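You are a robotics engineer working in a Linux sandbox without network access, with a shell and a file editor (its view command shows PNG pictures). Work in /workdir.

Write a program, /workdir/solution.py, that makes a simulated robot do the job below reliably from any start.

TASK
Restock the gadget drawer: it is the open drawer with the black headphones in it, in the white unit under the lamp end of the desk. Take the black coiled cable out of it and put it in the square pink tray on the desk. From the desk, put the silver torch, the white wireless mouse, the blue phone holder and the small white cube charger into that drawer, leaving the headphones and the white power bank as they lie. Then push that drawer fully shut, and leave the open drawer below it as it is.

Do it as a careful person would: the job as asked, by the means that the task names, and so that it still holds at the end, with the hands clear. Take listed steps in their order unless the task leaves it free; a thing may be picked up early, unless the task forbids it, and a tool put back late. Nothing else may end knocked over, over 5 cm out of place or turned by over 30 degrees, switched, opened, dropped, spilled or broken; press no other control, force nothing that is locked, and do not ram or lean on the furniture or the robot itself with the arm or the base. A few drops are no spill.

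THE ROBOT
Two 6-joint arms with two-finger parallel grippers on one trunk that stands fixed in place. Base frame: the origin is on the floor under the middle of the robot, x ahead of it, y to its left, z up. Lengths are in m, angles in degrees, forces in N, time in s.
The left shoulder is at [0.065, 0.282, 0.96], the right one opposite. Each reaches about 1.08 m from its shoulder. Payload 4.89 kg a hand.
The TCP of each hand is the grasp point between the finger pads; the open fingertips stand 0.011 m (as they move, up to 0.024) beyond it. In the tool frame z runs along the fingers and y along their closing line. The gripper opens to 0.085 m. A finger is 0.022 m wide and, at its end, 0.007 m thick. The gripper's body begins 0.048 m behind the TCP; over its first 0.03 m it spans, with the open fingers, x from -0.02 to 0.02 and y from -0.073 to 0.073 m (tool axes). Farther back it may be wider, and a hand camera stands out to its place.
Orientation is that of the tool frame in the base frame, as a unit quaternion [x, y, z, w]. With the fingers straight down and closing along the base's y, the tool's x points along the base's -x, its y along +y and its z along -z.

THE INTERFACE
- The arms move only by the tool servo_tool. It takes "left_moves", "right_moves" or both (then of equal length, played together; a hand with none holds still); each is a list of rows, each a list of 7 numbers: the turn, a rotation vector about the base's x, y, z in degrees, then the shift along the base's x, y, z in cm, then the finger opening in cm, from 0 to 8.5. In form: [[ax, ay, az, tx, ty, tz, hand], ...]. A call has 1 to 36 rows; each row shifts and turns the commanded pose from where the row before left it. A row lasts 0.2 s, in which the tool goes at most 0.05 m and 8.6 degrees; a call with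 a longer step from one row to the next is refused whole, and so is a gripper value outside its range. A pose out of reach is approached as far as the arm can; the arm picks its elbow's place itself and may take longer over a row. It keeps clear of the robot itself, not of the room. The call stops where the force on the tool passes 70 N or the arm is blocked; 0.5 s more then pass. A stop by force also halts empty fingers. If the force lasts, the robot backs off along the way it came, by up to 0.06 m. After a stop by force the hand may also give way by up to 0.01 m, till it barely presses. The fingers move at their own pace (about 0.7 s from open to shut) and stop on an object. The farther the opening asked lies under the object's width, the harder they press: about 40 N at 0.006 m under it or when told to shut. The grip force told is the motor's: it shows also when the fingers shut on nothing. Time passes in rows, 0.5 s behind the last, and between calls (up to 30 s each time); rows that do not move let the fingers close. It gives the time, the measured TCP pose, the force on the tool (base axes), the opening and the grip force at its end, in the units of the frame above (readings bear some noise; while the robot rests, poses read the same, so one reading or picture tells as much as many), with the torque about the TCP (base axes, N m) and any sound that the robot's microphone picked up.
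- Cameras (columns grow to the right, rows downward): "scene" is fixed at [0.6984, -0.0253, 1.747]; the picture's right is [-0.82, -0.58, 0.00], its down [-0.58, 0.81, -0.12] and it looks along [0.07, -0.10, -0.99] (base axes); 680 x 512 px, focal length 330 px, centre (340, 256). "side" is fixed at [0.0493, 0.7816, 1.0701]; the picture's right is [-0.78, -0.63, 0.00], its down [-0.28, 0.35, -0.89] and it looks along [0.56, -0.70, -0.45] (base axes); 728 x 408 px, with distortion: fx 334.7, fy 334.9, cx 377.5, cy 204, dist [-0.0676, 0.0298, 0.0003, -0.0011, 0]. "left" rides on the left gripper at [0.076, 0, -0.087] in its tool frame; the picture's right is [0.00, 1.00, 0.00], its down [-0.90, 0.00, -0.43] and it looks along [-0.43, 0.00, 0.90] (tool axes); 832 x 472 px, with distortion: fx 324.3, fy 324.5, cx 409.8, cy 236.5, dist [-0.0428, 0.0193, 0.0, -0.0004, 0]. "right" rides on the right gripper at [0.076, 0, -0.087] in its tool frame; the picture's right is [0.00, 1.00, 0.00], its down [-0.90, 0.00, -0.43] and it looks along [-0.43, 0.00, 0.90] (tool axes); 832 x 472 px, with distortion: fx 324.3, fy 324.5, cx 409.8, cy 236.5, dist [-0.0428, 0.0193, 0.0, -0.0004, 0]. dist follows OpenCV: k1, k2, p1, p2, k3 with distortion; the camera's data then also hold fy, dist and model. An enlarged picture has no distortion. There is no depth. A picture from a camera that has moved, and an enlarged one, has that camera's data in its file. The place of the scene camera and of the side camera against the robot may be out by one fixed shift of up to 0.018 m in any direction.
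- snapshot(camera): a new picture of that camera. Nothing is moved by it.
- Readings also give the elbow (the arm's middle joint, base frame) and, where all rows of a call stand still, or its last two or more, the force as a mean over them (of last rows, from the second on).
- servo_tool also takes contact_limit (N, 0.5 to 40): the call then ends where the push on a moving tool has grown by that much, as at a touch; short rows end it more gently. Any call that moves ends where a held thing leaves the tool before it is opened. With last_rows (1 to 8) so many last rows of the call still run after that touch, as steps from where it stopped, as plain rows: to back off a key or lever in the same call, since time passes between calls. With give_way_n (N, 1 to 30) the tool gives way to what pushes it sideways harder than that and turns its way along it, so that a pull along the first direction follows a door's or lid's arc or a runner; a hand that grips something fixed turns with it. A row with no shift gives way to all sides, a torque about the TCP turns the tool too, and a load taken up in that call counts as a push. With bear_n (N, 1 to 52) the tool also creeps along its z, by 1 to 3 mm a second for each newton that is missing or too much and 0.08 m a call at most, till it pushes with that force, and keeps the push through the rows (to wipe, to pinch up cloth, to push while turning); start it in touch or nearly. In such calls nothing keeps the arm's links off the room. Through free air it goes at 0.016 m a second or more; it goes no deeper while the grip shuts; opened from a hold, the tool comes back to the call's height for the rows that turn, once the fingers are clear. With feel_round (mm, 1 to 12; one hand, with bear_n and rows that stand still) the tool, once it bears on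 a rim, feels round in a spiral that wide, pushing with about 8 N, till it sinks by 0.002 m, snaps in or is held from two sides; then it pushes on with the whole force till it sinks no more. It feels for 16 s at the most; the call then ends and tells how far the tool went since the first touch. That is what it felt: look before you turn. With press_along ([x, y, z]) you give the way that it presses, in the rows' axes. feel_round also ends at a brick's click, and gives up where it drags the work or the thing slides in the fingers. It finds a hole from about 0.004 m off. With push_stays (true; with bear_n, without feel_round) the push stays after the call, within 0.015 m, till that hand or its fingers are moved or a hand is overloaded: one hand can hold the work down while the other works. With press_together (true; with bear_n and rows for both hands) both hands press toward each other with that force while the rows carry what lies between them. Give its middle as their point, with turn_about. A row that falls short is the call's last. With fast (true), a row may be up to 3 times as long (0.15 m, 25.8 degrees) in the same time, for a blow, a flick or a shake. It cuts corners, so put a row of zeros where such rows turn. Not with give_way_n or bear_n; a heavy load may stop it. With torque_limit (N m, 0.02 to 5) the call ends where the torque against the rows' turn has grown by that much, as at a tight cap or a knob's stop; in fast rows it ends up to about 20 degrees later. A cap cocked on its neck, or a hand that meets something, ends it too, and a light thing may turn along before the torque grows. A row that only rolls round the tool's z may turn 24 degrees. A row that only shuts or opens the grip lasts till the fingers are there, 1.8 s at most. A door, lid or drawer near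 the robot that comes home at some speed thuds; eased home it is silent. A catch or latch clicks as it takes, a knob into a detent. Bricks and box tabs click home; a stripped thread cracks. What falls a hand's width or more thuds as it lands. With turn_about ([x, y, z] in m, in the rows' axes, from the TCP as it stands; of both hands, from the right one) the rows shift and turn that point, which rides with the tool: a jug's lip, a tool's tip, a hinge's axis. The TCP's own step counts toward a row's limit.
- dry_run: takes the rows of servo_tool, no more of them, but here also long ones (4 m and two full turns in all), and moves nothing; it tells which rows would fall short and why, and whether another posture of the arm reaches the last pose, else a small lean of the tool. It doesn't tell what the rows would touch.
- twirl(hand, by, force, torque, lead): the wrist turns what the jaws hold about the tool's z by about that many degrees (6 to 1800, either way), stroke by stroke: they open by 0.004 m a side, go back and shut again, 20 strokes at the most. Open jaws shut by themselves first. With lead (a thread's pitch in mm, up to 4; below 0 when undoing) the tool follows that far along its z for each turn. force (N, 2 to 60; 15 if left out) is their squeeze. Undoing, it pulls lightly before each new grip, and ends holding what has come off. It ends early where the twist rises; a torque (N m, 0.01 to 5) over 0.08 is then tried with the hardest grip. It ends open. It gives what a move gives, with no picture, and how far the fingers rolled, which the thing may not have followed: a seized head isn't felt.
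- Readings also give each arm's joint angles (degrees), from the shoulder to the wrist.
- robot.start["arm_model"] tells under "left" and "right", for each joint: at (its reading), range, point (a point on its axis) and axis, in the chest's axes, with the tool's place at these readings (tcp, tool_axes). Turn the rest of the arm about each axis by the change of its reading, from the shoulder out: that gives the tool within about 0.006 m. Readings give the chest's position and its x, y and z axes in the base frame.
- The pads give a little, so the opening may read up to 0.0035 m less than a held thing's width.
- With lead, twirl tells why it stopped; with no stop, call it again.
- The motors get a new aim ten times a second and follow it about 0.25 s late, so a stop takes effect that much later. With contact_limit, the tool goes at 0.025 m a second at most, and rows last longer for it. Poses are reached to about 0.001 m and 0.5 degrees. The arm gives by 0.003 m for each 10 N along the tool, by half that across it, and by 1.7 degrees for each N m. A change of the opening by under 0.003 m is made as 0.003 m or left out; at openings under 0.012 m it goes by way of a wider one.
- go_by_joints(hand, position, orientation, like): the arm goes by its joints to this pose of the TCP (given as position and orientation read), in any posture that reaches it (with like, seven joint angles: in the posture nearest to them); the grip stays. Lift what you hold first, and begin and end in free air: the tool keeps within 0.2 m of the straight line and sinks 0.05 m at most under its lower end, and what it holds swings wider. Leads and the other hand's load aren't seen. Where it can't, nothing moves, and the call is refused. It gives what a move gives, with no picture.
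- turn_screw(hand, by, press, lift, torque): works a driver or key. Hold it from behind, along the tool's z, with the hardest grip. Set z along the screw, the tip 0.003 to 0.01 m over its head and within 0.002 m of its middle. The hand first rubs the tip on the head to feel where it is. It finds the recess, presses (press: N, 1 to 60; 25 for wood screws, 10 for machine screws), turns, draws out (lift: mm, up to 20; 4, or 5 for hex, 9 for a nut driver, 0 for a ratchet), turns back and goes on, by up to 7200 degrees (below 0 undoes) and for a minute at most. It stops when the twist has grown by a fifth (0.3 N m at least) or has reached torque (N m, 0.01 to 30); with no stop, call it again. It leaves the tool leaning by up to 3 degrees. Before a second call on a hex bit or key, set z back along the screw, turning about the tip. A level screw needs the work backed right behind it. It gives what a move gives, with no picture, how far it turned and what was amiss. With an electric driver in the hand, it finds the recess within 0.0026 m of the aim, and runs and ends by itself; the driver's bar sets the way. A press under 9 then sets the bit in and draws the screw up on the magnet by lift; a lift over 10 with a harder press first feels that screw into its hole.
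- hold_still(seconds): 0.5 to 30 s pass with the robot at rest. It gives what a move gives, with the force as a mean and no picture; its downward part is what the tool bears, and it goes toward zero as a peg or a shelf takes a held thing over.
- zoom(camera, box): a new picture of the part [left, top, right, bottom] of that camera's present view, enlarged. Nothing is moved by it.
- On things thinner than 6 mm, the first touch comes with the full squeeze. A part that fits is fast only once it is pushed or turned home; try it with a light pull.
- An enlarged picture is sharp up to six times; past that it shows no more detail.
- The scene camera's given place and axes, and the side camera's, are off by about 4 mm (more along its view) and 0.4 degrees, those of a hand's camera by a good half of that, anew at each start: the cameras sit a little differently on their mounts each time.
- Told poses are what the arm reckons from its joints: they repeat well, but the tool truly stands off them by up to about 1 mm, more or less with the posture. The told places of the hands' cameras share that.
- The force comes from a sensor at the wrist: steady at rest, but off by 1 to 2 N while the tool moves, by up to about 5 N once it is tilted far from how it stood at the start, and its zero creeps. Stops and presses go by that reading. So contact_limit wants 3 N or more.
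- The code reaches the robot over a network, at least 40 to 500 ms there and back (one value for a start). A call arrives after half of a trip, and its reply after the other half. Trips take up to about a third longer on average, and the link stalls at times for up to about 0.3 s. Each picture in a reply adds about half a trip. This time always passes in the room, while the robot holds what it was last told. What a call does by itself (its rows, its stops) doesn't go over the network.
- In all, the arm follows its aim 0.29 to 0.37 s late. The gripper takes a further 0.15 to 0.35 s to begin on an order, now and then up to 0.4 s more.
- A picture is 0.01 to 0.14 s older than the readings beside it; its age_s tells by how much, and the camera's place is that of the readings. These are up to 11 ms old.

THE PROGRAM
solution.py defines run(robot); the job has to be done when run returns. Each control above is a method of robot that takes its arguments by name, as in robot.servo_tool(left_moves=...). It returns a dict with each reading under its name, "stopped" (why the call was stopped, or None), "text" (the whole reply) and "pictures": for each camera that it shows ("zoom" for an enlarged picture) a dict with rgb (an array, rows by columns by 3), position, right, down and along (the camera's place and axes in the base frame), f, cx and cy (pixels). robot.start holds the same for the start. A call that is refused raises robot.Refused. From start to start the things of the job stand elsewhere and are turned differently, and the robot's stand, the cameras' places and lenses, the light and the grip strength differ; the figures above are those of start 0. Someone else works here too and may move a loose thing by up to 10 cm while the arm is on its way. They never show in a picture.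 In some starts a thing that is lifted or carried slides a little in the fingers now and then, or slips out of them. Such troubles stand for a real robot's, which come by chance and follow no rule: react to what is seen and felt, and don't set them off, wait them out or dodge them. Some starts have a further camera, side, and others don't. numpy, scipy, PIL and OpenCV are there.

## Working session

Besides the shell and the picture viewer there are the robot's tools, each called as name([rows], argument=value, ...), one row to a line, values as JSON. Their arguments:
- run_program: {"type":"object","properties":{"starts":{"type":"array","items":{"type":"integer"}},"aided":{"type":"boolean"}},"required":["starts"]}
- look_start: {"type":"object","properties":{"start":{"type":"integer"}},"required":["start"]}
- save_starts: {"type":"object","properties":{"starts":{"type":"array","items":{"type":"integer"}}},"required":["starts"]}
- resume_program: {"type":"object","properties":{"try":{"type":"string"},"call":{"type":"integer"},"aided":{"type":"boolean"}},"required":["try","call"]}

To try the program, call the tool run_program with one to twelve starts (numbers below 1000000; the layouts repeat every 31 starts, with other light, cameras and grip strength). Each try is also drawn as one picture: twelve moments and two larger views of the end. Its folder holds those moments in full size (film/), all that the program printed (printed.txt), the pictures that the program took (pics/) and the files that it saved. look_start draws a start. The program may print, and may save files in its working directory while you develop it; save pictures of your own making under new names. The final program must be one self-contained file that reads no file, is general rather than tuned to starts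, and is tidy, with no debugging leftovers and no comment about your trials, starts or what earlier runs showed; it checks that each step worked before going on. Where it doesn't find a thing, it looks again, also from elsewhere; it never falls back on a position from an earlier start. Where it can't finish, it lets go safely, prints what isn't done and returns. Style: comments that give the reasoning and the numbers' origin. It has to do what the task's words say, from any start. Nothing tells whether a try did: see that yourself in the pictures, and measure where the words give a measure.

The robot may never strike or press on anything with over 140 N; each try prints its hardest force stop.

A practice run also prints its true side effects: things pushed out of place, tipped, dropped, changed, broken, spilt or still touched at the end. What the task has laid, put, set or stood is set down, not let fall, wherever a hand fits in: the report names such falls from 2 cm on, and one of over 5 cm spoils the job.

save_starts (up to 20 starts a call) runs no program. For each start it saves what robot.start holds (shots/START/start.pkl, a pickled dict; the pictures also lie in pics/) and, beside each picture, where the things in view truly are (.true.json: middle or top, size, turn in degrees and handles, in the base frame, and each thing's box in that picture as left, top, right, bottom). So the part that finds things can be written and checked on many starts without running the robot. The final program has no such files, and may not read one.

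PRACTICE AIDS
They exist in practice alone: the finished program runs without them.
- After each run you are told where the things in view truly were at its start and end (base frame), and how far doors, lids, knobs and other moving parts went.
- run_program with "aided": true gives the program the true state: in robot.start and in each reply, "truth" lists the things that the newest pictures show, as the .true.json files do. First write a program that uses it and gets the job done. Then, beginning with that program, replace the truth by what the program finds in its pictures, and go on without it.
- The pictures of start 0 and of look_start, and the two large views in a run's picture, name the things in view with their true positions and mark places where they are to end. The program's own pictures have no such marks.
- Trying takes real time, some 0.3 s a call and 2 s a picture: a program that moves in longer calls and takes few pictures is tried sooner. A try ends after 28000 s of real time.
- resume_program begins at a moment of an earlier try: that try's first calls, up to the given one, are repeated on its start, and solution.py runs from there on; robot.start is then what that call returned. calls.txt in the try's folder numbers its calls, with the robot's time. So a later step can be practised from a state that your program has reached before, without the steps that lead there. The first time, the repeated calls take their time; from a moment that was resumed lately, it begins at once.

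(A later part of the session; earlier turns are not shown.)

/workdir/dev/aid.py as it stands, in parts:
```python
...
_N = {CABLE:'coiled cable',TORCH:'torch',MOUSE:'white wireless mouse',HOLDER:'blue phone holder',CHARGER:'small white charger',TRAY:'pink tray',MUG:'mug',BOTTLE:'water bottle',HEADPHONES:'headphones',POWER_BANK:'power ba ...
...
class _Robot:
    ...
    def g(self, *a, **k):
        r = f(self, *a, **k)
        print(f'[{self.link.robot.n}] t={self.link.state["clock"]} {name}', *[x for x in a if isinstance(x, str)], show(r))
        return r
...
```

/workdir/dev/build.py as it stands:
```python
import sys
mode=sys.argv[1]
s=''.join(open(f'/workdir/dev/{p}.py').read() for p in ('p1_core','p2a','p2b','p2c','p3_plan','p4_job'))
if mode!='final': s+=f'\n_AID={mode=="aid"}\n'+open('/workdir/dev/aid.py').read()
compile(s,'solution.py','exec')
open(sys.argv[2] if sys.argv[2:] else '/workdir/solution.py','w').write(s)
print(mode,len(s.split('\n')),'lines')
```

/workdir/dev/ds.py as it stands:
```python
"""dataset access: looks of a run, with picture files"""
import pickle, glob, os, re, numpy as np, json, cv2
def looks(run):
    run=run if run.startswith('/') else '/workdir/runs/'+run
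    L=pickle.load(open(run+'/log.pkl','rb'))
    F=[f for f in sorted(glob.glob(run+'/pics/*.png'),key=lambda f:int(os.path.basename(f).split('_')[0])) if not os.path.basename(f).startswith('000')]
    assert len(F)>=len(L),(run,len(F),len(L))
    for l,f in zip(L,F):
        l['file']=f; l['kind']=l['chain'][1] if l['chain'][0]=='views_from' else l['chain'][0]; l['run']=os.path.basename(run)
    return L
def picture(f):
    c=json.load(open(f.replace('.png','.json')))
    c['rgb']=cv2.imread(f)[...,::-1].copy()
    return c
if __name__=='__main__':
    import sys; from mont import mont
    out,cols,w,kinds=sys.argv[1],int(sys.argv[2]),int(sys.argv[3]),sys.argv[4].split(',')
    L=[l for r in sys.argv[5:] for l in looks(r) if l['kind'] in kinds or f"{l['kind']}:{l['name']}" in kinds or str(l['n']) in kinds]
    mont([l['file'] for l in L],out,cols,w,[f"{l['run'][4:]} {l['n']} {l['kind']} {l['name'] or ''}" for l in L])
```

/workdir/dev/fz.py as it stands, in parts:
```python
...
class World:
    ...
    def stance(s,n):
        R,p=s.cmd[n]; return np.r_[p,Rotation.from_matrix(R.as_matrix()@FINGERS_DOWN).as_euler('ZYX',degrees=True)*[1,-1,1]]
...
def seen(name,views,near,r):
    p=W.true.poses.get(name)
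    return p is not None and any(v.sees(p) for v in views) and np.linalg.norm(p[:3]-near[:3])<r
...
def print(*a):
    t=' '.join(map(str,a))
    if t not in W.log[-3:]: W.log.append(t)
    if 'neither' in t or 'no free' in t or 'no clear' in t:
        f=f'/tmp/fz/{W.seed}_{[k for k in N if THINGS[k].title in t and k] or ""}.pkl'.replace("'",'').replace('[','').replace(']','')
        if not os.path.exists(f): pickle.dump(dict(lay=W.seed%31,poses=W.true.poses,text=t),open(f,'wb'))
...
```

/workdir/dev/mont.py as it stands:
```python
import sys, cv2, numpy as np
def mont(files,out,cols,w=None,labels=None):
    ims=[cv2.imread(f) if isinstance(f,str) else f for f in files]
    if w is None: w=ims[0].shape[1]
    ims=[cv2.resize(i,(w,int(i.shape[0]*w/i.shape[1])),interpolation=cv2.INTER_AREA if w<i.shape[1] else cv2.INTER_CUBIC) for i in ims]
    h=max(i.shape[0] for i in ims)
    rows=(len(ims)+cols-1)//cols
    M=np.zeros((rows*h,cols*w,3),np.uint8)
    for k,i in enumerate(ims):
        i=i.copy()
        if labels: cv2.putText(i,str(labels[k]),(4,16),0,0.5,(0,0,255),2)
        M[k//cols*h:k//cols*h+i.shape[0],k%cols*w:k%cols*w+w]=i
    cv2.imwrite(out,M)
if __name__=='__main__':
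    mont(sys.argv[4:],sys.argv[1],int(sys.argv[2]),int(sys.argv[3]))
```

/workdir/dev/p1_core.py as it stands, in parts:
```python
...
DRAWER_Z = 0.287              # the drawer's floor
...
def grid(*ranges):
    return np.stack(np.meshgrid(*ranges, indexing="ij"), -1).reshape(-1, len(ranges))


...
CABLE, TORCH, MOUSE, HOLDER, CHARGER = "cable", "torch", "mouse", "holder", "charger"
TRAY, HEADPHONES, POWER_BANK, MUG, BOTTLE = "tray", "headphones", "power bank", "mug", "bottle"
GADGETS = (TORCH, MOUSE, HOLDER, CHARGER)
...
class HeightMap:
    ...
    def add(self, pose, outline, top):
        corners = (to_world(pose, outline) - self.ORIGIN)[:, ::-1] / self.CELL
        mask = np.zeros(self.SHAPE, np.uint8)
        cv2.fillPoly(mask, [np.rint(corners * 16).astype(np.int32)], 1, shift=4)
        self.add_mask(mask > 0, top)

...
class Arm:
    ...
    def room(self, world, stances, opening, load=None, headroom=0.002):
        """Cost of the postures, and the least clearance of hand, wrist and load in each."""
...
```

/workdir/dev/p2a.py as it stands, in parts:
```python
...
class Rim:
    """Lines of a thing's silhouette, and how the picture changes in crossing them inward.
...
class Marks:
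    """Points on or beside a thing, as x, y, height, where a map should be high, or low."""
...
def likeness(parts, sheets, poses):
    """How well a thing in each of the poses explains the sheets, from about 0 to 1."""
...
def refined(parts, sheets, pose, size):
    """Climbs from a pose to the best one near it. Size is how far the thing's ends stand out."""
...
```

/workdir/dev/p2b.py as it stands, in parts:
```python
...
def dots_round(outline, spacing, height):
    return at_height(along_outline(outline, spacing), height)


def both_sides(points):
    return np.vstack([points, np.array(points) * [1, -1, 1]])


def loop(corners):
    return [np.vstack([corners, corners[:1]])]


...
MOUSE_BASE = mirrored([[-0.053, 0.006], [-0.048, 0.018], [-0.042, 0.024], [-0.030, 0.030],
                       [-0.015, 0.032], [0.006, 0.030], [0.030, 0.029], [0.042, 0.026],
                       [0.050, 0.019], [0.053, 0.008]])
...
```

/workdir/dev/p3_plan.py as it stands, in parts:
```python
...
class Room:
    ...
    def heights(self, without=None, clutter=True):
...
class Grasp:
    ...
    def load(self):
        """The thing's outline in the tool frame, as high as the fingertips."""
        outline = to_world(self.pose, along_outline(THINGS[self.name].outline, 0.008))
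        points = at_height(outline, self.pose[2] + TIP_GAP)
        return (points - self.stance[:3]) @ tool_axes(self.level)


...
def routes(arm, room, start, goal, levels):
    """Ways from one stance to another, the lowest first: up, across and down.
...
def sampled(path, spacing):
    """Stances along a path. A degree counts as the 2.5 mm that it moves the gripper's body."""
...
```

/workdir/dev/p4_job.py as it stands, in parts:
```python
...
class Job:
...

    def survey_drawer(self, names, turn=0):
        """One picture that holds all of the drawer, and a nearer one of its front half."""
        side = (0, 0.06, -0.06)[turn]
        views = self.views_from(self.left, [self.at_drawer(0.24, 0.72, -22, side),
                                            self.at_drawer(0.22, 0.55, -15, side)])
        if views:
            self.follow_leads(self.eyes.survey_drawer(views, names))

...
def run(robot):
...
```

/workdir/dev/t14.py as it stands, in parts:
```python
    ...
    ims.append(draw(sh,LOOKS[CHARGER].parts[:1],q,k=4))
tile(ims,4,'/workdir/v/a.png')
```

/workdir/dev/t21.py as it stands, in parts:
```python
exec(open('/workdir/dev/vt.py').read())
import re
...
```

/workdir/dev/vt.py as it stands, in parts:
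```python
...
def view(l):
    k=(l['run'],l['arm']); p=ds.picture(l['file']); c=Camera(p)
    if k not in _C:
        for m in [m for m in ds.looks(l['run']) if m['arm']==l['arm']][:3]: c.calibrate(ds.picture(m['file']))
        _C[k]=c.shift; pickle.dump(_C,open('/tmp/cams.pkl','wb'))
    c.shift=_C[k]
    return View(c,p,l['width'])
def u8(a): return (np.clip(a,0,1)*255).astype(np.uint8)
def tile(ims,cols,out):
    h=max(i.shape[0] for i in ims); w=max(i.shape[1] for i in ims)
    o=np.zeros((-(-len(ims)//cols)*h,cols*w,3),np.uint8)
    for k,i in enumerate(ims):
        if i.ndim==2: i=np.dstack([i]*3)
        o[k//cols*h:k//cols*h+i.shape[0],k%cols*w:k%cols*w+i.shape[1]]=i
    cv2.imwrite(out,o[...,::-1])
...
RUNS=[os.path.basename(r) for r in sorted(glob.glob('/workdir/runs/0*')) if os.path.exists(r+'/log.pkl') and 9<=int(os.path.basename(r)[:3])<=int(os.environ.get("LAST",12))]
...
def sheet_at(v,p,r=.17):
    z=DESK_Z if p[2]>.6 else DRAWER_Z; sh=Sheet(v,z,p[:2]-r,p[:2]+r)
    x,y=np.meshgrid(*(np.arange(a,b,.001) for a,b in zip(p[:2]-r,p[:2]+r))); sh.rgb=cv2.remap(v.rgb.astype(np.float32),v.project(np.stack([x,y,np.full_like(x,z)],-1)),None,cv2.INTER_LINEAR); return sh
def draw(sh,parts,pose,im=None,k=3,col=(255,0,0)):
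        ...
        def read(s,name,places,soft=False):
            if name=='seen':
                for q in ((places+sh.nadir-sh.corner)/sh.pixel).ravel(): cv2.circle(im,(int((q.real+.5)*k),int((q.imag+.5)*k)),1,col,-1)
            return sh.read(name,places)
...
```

```bash
cd /workdir/dev; python3 build.py log; grep -h DROP ../runs/028_start1/trace.txt; cat > t22.py <<'E'
exec(open('/workdir/dev/vt.py').read())
ims=[]
for r in [r for r in RUNS if r[:3]=='028' or r=='027_start114']:
    L=ds.looks(r); seen=set(); T=open(f'/workdir/runs/{r}/trace.txt').read()
    print(r,[l.split()[1] for l in T.split('\n') if 'DROP' in l],end=' ')
    for l in L:
        if l['kind']!='survey_drawer' or l['stance'][2]>.6: continue
        for n in GADGETS+(HEADPHONES,POWER_BANK):
            t=l['truth'].get(_N[n])
            if t and t['centre'][2]<.5 and t['tilt']>6 and (n,t['tilt']//8) not in seen:
                seen.add((n,t['tilt']//8)); print(n,t['tilt'],t['centre'][2],end='; ')
                p=np.r_[t['centre'][:2],DRAWER_Z,0]; sh=sheet_at(view(l),p,.085)
                im=cv2.resize(u8(sh.rgb*.75),None,fx=1.5,fy=1.5); cv2.putText(im,f'{r[9:]} {n} {t["tilt"]} {t["yaw"]:.0f}',(3,14),0,.45,(255,0,0)); ims.append(im)
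    H=[l['truth'][k] for l in L for k in ('headphones',) if k in l['truth']]
    print('| head',(np.array(H[-1]['centre'])-H[0]['centre']).round(3),H[-1]['yaw']-H[0]['yaw'])
tile(ims,5,'/workdir/v/a.png')
E
LAST=28 python3 t22.py
```

```text
log 2143 lines
027_start114 [] mouse 163 0.303; | head [0.015 0.048 0.   ] -4.0
028_start0 ['mouse', 'charger'] mouse 163 0.303; | head [0. 0. 0.] 0.0
028_start1 [] | head [0. 0. 0.] 0.0
028_start11 [] | head [0. 0. 0.] 0.0
028_start2 ['torch'] torch 143 0.303; | head [0. 0. 0.] 0.0
028_start3 ['mouse', 'holder', 'charger'] mouse 144 0.306; | head [0.003 0.    0.   ] 3.0
028_start4 ['torch', 'mouse', 'holder', 'charger'] mouse 163 0.303; charger 90 0.301; | head [ 0.    -0.002  0.   ] 0.0
028_start5 ['torch', 'mouse', 'charger'] torch 163 0.303; torch 174 0.302; mouse 157 0.309; mouse 170 0.304; charger 180 0.3; | head [0.01  0.003 0.   ] 5.0
028_start6 ['mouse', 'holder'] mouse 163 0.303; | head [ 0.012 -0.003  0.   ] -12.0
028_start8 ['holder', 'charger'] | head [0. 0. 0.] 0.0
028_start9 ['torch', 'mouse'] torch 36 0.308; mouse 126 0.311; | head [0.001 0.    0.   ] 0.0
```

View /workdir/v/a.png

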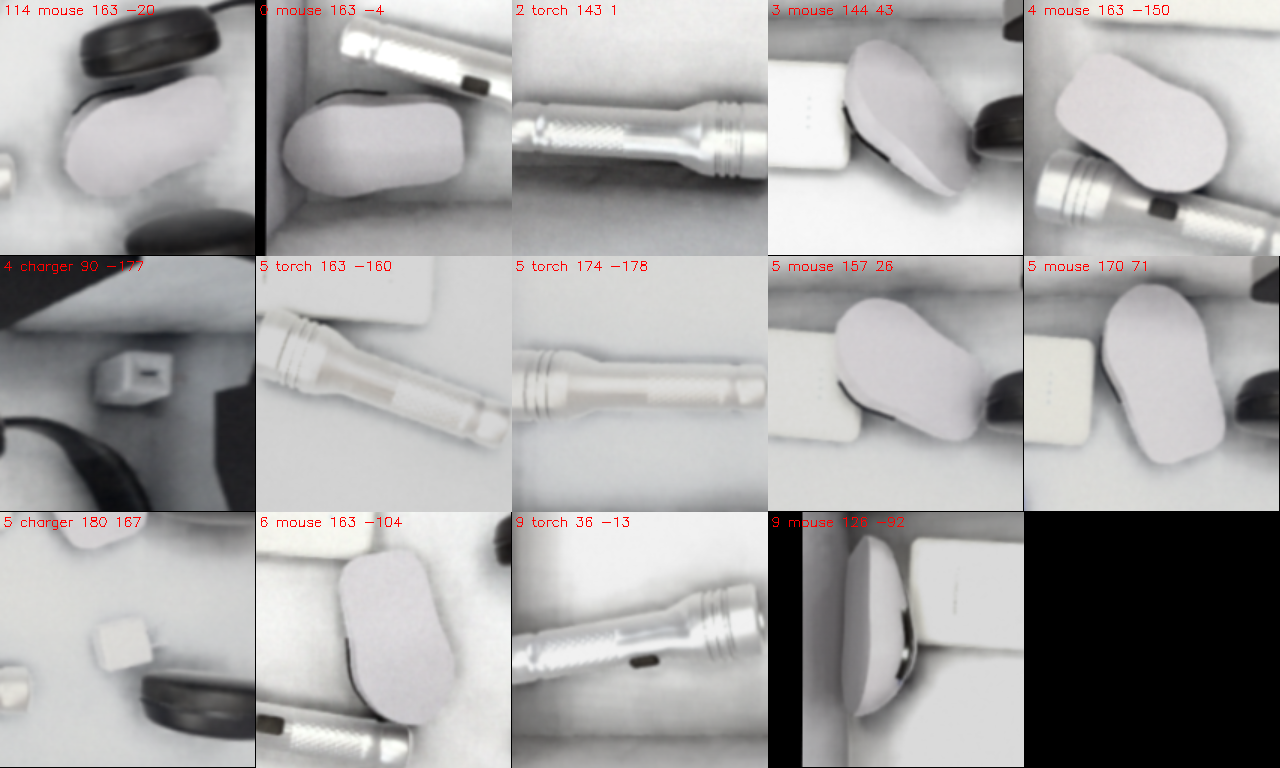

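```bash
cd /workdir/dev; python3 - <<'E'
import pickle
L=pickle.load(open('/workdir/runs/027_start114/log.pkl','rb')); last=None
for l in L:
    h=l['truth'].get('headphones')
    if h:
        k=(h['centre'],h['yaw'])
        if k!=last: print(l['n'],l['chain'][:2],l['stance'].round(2),k,'believed',l['poses'].get('headphones')); print('   prev',prev['n'],prev['chain'][:2],prev['stance'].round(2)) if last else 0
        last=k; prev=l
E
cat /tmp/fzA.txt /tmp/fzB.txt | grep -c FAIL; tail -n1 /tmp/fzA.txt /tmp/fzB.txt; cat /tmp/fzA.txt /tmp/fzB.txt | grep "BUMP\|CRASH\|HARD\|LAID\|INTO\|left: {'" | cut -c1-170
```

```text
31 ['views_from', 'survey_drawer'] [ 5.80e-01  2.00e-01  7.20e-01 -2.00e-02 -2.19e+01 -1.20e-01] ([0.7, 0.2, 0.324], -90.0) believed None
126 ['views_from', 'survey_drawer'] [  0.58   0.2    0.72  -0.14 -22.01  -0.14] ([0.688, 0.231, 0.324], -103.0) believed [0.7        0.199      0.287      0.23120436]
   prev 91 ['release', '_rel'] [ 0.47  0.26  0.44  0.02 -6.42  0.35]
247 ['lay', 'bring'] [  0.58   0.18   0.37 -90.07  34.72  -0.32] ([0.691, 0.233, 0.324], -102.0) believed [0.7        0.199      0.287      0.23120436]
   prev 228 ['release', '_rel'] [ 4.600e-01  2.000e-01  4.400e-01 -9.016e+01 -5.700e-01  8.000e-02]
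252 ['lay', 'bring'] [ 0.57  0.21  0.38 89.52 34.9  -0.36] ([0.708, 0.244, 0.324], -97.0) believed [0.7        0.199      0.287      0.23120436]
   prev 247 ['lay', 'bring'] [  0.58   0.18   0.37 -90.07  34.72  -0.32]
263 ['release', '_rel'] [ 5.700e-01  2.100e-01  4.400e-01 -9.032e+01  3.456e+01 -7.000e-02] ([0.715, 0.248, 0.324], -94.0) believed [0.7        0.199      0.287      0.23120436]
   prev 257 ['lay', 'bring'] [  0.57   0.16   0.38 -89.85  34.64  -0.47]
12
==> /tmp/fzA.txt <==
good 94 of 100 cpu 1433

==> /tmp/fzB.txt <==
good 94 of 100 cpu 1445
      left: {'charger': [0.318, -0.232, 0.734, -164.437]} desk [0.74 0.2 ]
      left: {'torch': [0.277, -0.105, 0.734, -145.273]} desk [0.74 0.25]
      left: {'mouse': [0.251, -0.299, 0.734, 91.34]} desk [0.74 0.2 ]
      left: {'mouse': [0.051, -0.45, 0.734, 80.782], 'holder': [0.058, -0.124, 0.734, 116.436], 'charger': [0.137, -0.159, 0.734, -171.37]} desk [0.69 0.25]
      BUMP left [  0.421   0.367   0.327  -0.027 -27.751   0.358] open 0.042 at [0.42  0.346 0.303] top 0.331 balls [0 1 2]
      left: {'charger': [0.316, -0.274, 0.734, -208.738]} desk [0.74 0.25]
      BUMP left [ 0.462  0.245  0.378 89.728 34.868  0.234] open 0.071 at [0.477 0.103 0.406] top 0.412 balls [23 52]
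      left: {'charger': [0.387, -0.22, 0.734, -69.285]} desk [0.69 0.3 ]
      BUMP left [ 0.584  0.29   0.324  0.457 13.954  0.294] open 0.072 at [0.598 0.326 0.312] top 0.322 balls [29]
      left: {'cable': [-0.104, 0.004, 0.287, 171.608], 'torch': [0.123, -0.681, 0.734, 74.389], 'mouse': [0.194, -0.45, 0.734, 13.823], 'holder': [0.02, -0.198, 0.734, 23
      LAID ON SOMETHING charger
      left: {'charger': [-0.187, -0.018, 0.322, -0.181]} desk [0.74 0.2 ]
```

```bash
cd /workdir/dev; cat /tmp/fzA.txt /tmp/fzB.txt | awk '/^[0-9]+ FAIL/{p=1} /^[0-9]+ OK/{p=0} p' | cut -c1-150 | uniq | tail -n +17 | head -70
```

```text
63 FAIL 163 calls 34s
      slip mouse [ 0.991 -0.099  0.734 91.34 ]
      Trouble: neither arm can take the white wireless mouse where it lies
      moved holder [   0.891    0.002    0.734 -174.298]
      moved charger [  0.765  -0.059   0.734 357.139]
      Not done: the white wireless mouse is not in the drawer; the drawer is not shut
      left: {'mouse': [0.251, -0.299, 0.734, 91.34]} desk [0.74 0.2 ]
82 FAIL 75 calls 22s
      moved torch [  0.935   0.041   0.734 195.897]
      Trouble: the left hand has no clear way
      Giving up: the left hand has no clear way
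      Not done: the white wireless mouse is not in the drawer; the blue phone holder is not in the drawer; the small white cube charger is not in the 
      left: {'mouse': [0.051, -0.45, 0.734, 80.782], 'holder': [0.058, -0.124, 0.734, 116.436], 'charger': [0.137, -0.159, 0.734, -171.37]} desk [0.69
109 FAIL 169 calls 25s
      slip torch [ 0.73   0.217  0.764 -9.88 ]
      Trouble: the silver torch was not found
      Not done: the silver torch is not in the drawer; the drawer is not shut
      left: {} desk [0.74 0.3 ]
115 FAIL 138 calls 15s
      moved charger [   0.995   -0.055    0.734 -205.631]
      moved charger [   1.056   -0.024    0.734 -208.738]
      Trouble: neither arm can take the small white cube charger where it lies
      Not done: the small white cube charger is not in the drawer; the drawer is not shut
      left: {'charger': [0.316, -0.274, 0.734, -208.738]} desk [0.74 0.25]
182 FAIL 157 calls 29s
      slip torch [0.707 0.179 0.789 8.01 ]
      Trouble: the silver torch was not found
      slip mouse [  0.817   0.118   0.734 132.013]
      Not done: the silver torch is not in the drawer; the drawer is not shut
      left: {} desk [0.74 0.25]
192 FAIL 136 calls 12s
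      moved charger [  1.077   0.08    0.734 -69.285]
      Trouble: neither arm can take the small white cube charger where it lies
      Trouble: the small white cube charger was not found
      Not done: the small white cube charger is not in the drawer; the drawer is not shut
      left: {'charger': [0.387, -0.22, 0.734, -69.285]} desk [0.69 0.3 ]
210 FAIL 30 calls 19s
      slip cable [  0.586   0.304   0.287 171.608]
      Trouble: neither arm can take the black coiled cable where it lies
      Giving up: the cable has to be in the tray before the drawer is filled
      Not done: the black coiled cable is not in the pink tray; the silver torch is not in the drawer; the white wireless mouse is not in the drawer; 
      left: {'cable': [-0.104, 0.004, 0.287, 171.608], 'torch': [0.123, -0.681, 0.734, 74.389], 'mouse': [0.194, -0.45, 0.734, 13.823], 'holder': [0.0
214 FAIL 258 calls 25s
      slip charger [ 0.871  0.048  0.734 18.255]
      Trouble: no free place was found for the small white cube charger
      LAID ON SOMETHING charger
      Trouble: the small white cube charger was not found
      Not done: the small white cube charger is not in the drawer; the drawer is not shut
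      left: {'charger': [-0.187, -0.018, 0.322, -0.181]} desk [0.74 0.2 ]
219 FAIL 182 calls 39s
      slip mouse [0.619 0.197 0.787 9.021]
      Trouble: the white wireless mouse was not found
      moved charger [   0.913    0.045    0.734 -144.377]
      moved charger [   0.905    0.077    0.734 -141.434]
      Trouble: the white wireless mouse was not found
      Not done: the white wireless mouse is not in the drawer; the drawer is not shut
      left: {} desk [0.64 0.25]
223 FAIL 147 calls 30s
      slip torch [ 0.641  0.256  0.789 29.401]
      Trouble: the silver torch was not found
      moved holder [0.747 0.108 0.734 6.453]
      Not done: the silver torch is not in the drawer; the drawer is not shut
      left: {} desk [0.69 0.3 ]
```

```bash
cd /workdir/dev; export OMP_NUM_THREADS=1; cat > t23.py <<'E'
import sys,os; src=open('/workdir/dev/fz.py').read().split("if __name__")[0]; exec(src)
P=builtins.print
_tr=Job.travel
def tr(self,arm,goal,held=None):
    try: _tr(self,arm,goal,held)
    except Stuck as e:
        if 'clear way' in str(e):
            w=self.room.heights(); P('NOWAY',arm.stance.round(3),'->',goal.round(3),held and held.name,arm.room(w,arm.stance[None],arm.opening))
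            p=next(routes(arm,self.room,arm.stance,goal,(0.85,)));S=sampled(p,.015); c,r=arm.room(w,S,arm.opening,None,.015); P('   ',c[:8].round(1),r[:8].round(3))
        raise
Job.travel=tr
_pl=placings
def placings(arm,g,t,w):
    c=_pl(arm,g,t,w)
    if sys._getframe(1).f_code.co_name=='lay': P('lay',g.name,g.stance[3:].round(),len(c),np.isfinite(c).sum(),c.min().round(1),t[0][c.argmin()].round(3),'blocked',len(sys._getframe(1).f_locals['blocked']))
    return c
w=World(int(sys.argv[1]),.15,.08); run(w); P({n:(p-np.r_[w.true.drawer[:2],0,0]).round(3).tolist() for n,p in w.true.poses.items() if p[2]<.5})
E
EDGE=.002 TURN=3 python3 t23.py 82 2>&1 | grep -v "^lay" | head -8 | cut -c1-220; EDGE=.004 TURN=3 python3 t23.py 214 | tail -14 | cut -c1-330
```

```text
NOWAY [ 0.419  0.316  0.44   0.079 21.097  0.218] -> [  0.746  -0.174   0.874 260.331  14.      0.   ] None (array([0.]), array([0.104]))
    [ 0.  0.  0.  0. inf inf inf inf] [0.104 0.195 0.195 0.195 0.    0.    0.    0.   ]
NOWAY [ 0.419  0.316  0.44   0.079 21.097  0.218] -> [ 0.74   0.299  1.02   0.129 15.     0.   ] None (array([0.]), array([0.104]))
    [ 0.  0.  0.  0. inf inf inf inf] [0.104 0.195 0.195 0.195 0.    0.    0.    0.   ]
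NOWAY [ 0.419  0.316  0.44   0.079 21.097  0.218] -> [ 0.74   0.079  1.02   0.129 15.     0.   ] None (array([0.]), array([0.104]))
    [ 0.  0.  0.  0. inf inf inf inf] [0.104 0.195 0.195 0.195 0.    0.    0.    0.   ]
NOWAY [ 0.419  0.316  0.44   0.079 21.097  0.218] -> [ 0.741 -0.131  1.02   0.129 15.     0.   ] None (array([0.]), array([0.104]))
    [ 0.  0.  0.  0. inf inf inf inf] [0.104 0.195 0.195 0.195 0.    0.    0.    0.   ]
lay charger [-8. 35.  0.] 1200 26 3.2 [ 0.572  0.176  0.287 -0.005] blocked 0
lay charger [18.  7. -0.] 1200 343 0.3 [ 0.572  0.134  0.287 -0.005] blocked 0
lay charger [18.  7. -0.] 1200 343 0.3 [ 0.572  0.134  0.287 -0.005] blocked 0
lay charger [18.  7. -0.] 1200 343 0.7 [ 0.572  0.164  0.287 -0.005] blocked 1
lay charger [18.  7. -0.] 1200 343 0.7 [ 0.572  0.164  0.287 -0.005] blocked 1
lay charger [18.  7. -0.] 1200 343 1.1 [ 0.584  0.188  0.287 89.995] blocked 2
lay charger [18.  7. -0.] 1200 343 1.1 [ 0.584  0.188  0.287 89.995] blocked 2
lay charger [18.  7. -0.] 1200 343 1.3 [ 0.554  0.182  0.287 -0.005] blocked 3
lay charger [18.  7. -0.] 1200 343 1.3 [ 0.554  0.182  0.287 -0.005] blocked 3
lay mouse [30. 21. -7.] 576 337 0.1 [  0.819   0.011   0.734 339.995] blocked 0
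lay mouse [30. 21. -7.] 576 337 0.1 [  0.819   0.011   0.734 339.995] blocked 0
lay mouse [-20.  -0.   0.] 167 23 3.4 [ 0.578  0.188  0.287 -0.005] blocked 0
lay mouse [-20.  -0.   0.] 167 23 3.4 [ 0.578  0.188  0.287 -0.005] blocked 0
{'headphones': [0.36, 0.0, 0.287, 0.0], 'power bank': [0.13, -0.08, 0.287, 3.0], 'torch': [0.164, 0.067, 0.287, 0.213], 'holder': [0.124, 0.005, 0.287, -179.949], 'charger': [0.213, -0.018, 0.322, -0.181], 'mouse': [0.236, -0.011, 0.287, -0.045]}
```

```bash
cd /workdir/dev; export OMP_NUM_THREADS=1; cat >> t23.py <<'E'
P(*w.log,sep='\n')
E
EDGE=.004 TURN=3 python3 t23.py 214 | cut -c1-130 | uniq | grep -v "lay torch\|lay cable\|^{"
```

```text
lay mouse [29.  0.  1.] 467 48 1.5 [ 0.799  0.081  0.734 39.995] blocked 0
lay mouse [61. -0.  0.] 401 17 4.7 [ 0.578  0.188  0.287 -0.005] blocked 0
lay mouse [ 7. 21.  7.] 401 19 3.4 [ 0.578  0.188  0.287 -0.005] blocked 0
lay mouse [15. 14.  7.] 401 21 3.4 [ 0.578  0.188  0.287 -0.005] blocked 0
lay holder [-62.  -0.  -0.] 1200 509 -0.4 [  0.464   0.206   0.287 179.995] blocked 0
lay charger [-8. 35.  0.] 1200 26 3.2 [ 0.572  0.176  0.287 -0.005] blocked 0
lay charger [18.  7. -0.] 1200 343 0.3 [ 0.572  0.134  0.287 -0.005] blocked 0
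lay charger [18.  7. -0.] 1200 343 0.7 [ 0.572  0.164  0.287 -0.005] blocked 1
lay charger [18.  7. -0.] 1200 343 1.1 [ 0.584  0.188  0.287 89.995] blocked 2
lay charger [18.  7. -0.] 1200 343 1.3 [ 0.554  0.182  0.287 -0.005] blocked 3
lay mouse [30. 21. -7.] 576 337 0.1 [  0.819   0.011   0.734 339.995] blocked 0
lay mouse [-20.  -0.   0.] 167 23 3.4 [ 0.578  0.188  0.287 -0.005] blocked 0
slip torch [  0.596   0.222   0.287 -17.625]
Trouble: the silver torch slipped out of the fingers
slip mouse [ 0.805  0.081  0.734 66.419]
Trouble: the white wireless mouse slipped out of the fingers
moved mouse [ 0.776  0.092  0.734 61.616]
slip mouse [0.579 0.193 0.287 6.988]
slip mouse [ 0.569  0.194  0.287 15.153]
Trouble: the white wireless mouse slipped out of the fingers
slip mouse [ 0.584  0.189  0.287 29.968]
slip charger [ 0.871  0.048  0.734 18.255]
Trouble: the small white cube charger slipped out of the fingers
Trouble: no free place was found for the small white cube charger
LAID ON SOMETHING charger
Trouble: the small white cube charger was not found
Not done: the small white cube charger is not in the drawer; the drawer is not shut
```

```bash
cd /workdir/dev; export OMP_NUM_THREADS=1; mkdir -p bak3; cp p1_core.py p2a.py p2b.py p2c.py p3_plan.py p4_job.py aid.py bak3/; cat > t24.py <<'E'
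exec(open('/workdir/dev/vt.py').read())
SOLE=both_sides(grid([-.036,-.018,0,.018,.036],[.004,.016],[.033]))
P=[Rim(loop(MOUSE_BASE),[(0,.033)],"edge",1,.005),Rim(loop(MOUSE_BASE),[(0.001,.026),(0.001,.04)],"edge",1,.005),Rim(loop(MOUSE_BASE),[(0.002,.033)],"edge",1,.005),Rim(loop(MOUSE_BASE),[(0,.033)],"warmer",1,.005),Rim(loop(MOUSE_BASE),[(0,.033)],"brighter",1,.005)]+[Marks(SOLE,c,1) for c in('busy','seam','dark','tint','rose')]+[Marks(dots_round(MOUSE_BASE,.005,.033),'busy',1)]
print('edge0 edgeS edge2 warmer brighter | busy seam dark tint rose | rimbusy'); ims=[]
for r in [r for r in RUNS if r[:3]=='028' or r=='027_start114']:
    k=0
    for l in ds.looks(r):
        t=l['truth'].get(_N[MOUSE])
        if l['kind']!='survey_drawer' or not t or t['tilt']<140 or k>1: continue
        k+=1; p=np.r_[t['centre'][:2],DRAWER_Z,t['yaw']]; sh=sheet_at(view(l),p,.1)
        R=[refined([q],[sh],p,.055) for q in P[:3]]; f=R[1][0]
        print(r[9:],t['tilt'],l['stance'][2].round(2),np.array([x[1] for x in R]+[likeness([q],[sh],f)[0] for q in P[3:]]).round(2),'err',((f-p)*[1e3,1e3,0,1]).round(0), sh.rgb[95:105,95:105].mean((0,1)).round(3))
        ims.append(cv2.resize(draw(sh,[P[1]],f,k=2),None,fx=.5,fy=.5,interpolation=cv2.INTER_AREA))
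tile(ims,6,'/workdir/v/a.png')
E
LAST=28 python3 t24.py
```

```text
edge0 edgeS edge2 warmer brighter | busy seam dark tint rose | rimbusy
114 163 0.72 [0.34 0.34 0.33 0.   0.06 0.13 0.   0.   0.   0.   0.59] err [-1. -1.  0.  1.] [1.068 1.054 1.065]
114 163 0.55 [ 0.35  0.32  0.31 -0.01 -0.09  0.14  0.    0.    0.    0.    0.72] err [-3. -1.  0. -2.] [1.112 1.095 1.11 ]
0 163 0.72 [0.4  0.41 0.44 0.01 0.34 0.02 0.   0.   0.   0.   0.73] err [5. 3. 0. 3.] [1.015 1.003 1.015]
0 163 0.55 [ 0.39  0.41  0.39 -0.01  0.2   0.17  0.    0.    0.    0.01  0.7 ] err [4. 4. 0. 5.] [1.081 1.068 1.086]
3 144 0.72 [0.22 0.24 0.22 0.   0.05 0.2  0.05 0.05 0.   0.03 0.63] err [ 8.  1.  0. -3.] [1.018 1.002 1.014]
3 144 0.55 [0.2  0.21 0.25 0.01 0.02 0.22 0.04 0.   0.   0.   0.57] err [-4.  3.  0.  6.] [1.068 1.053 1.066]
4 163 0.72 [0.48 0.5  0.4  0.17 0.55 0.   0.   0.   0.   0.   0.8 ] err [ 1. -5.  0.  1.] [1.102 1.092 1.067]
4 163 0.55 [0.45 0.45 0.4  0.09 0.16 0.02 0.   0.   0.   0.   0.81] err [ 3. -7.  0.  6.] [1.178 1.161 1.167]
5 157 0.72 [0.39 0.37 0.39 0.02 0.34 0.   0.   0.   0.   0.   0.75] err [ 5. -2.  0.  1.] [1.049 1.038 1.054]
5 157 0.55 [0.31 0.36 0.33 0.05 0.26 0.06 0.   0.   0.   0.01 0.73] err [ 5. -1.  0.  3.] [1.09  1.074 1.089]
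6 163 0.72 [ 0.4   0.4   0.42 -0.02  0.25  0.09  0.    0.    0.    0.    0.76] err [ 3. -3.  0. -5.] [1.101 1.089 1.091]
6 163 0.55 [ 0.39  0.37  0.42 -0.02  0.05  0.19  0.    0.    0.    0.    0.75] err [ 1. -2.  0. -1.] [1.138 1.125 1.139]
```

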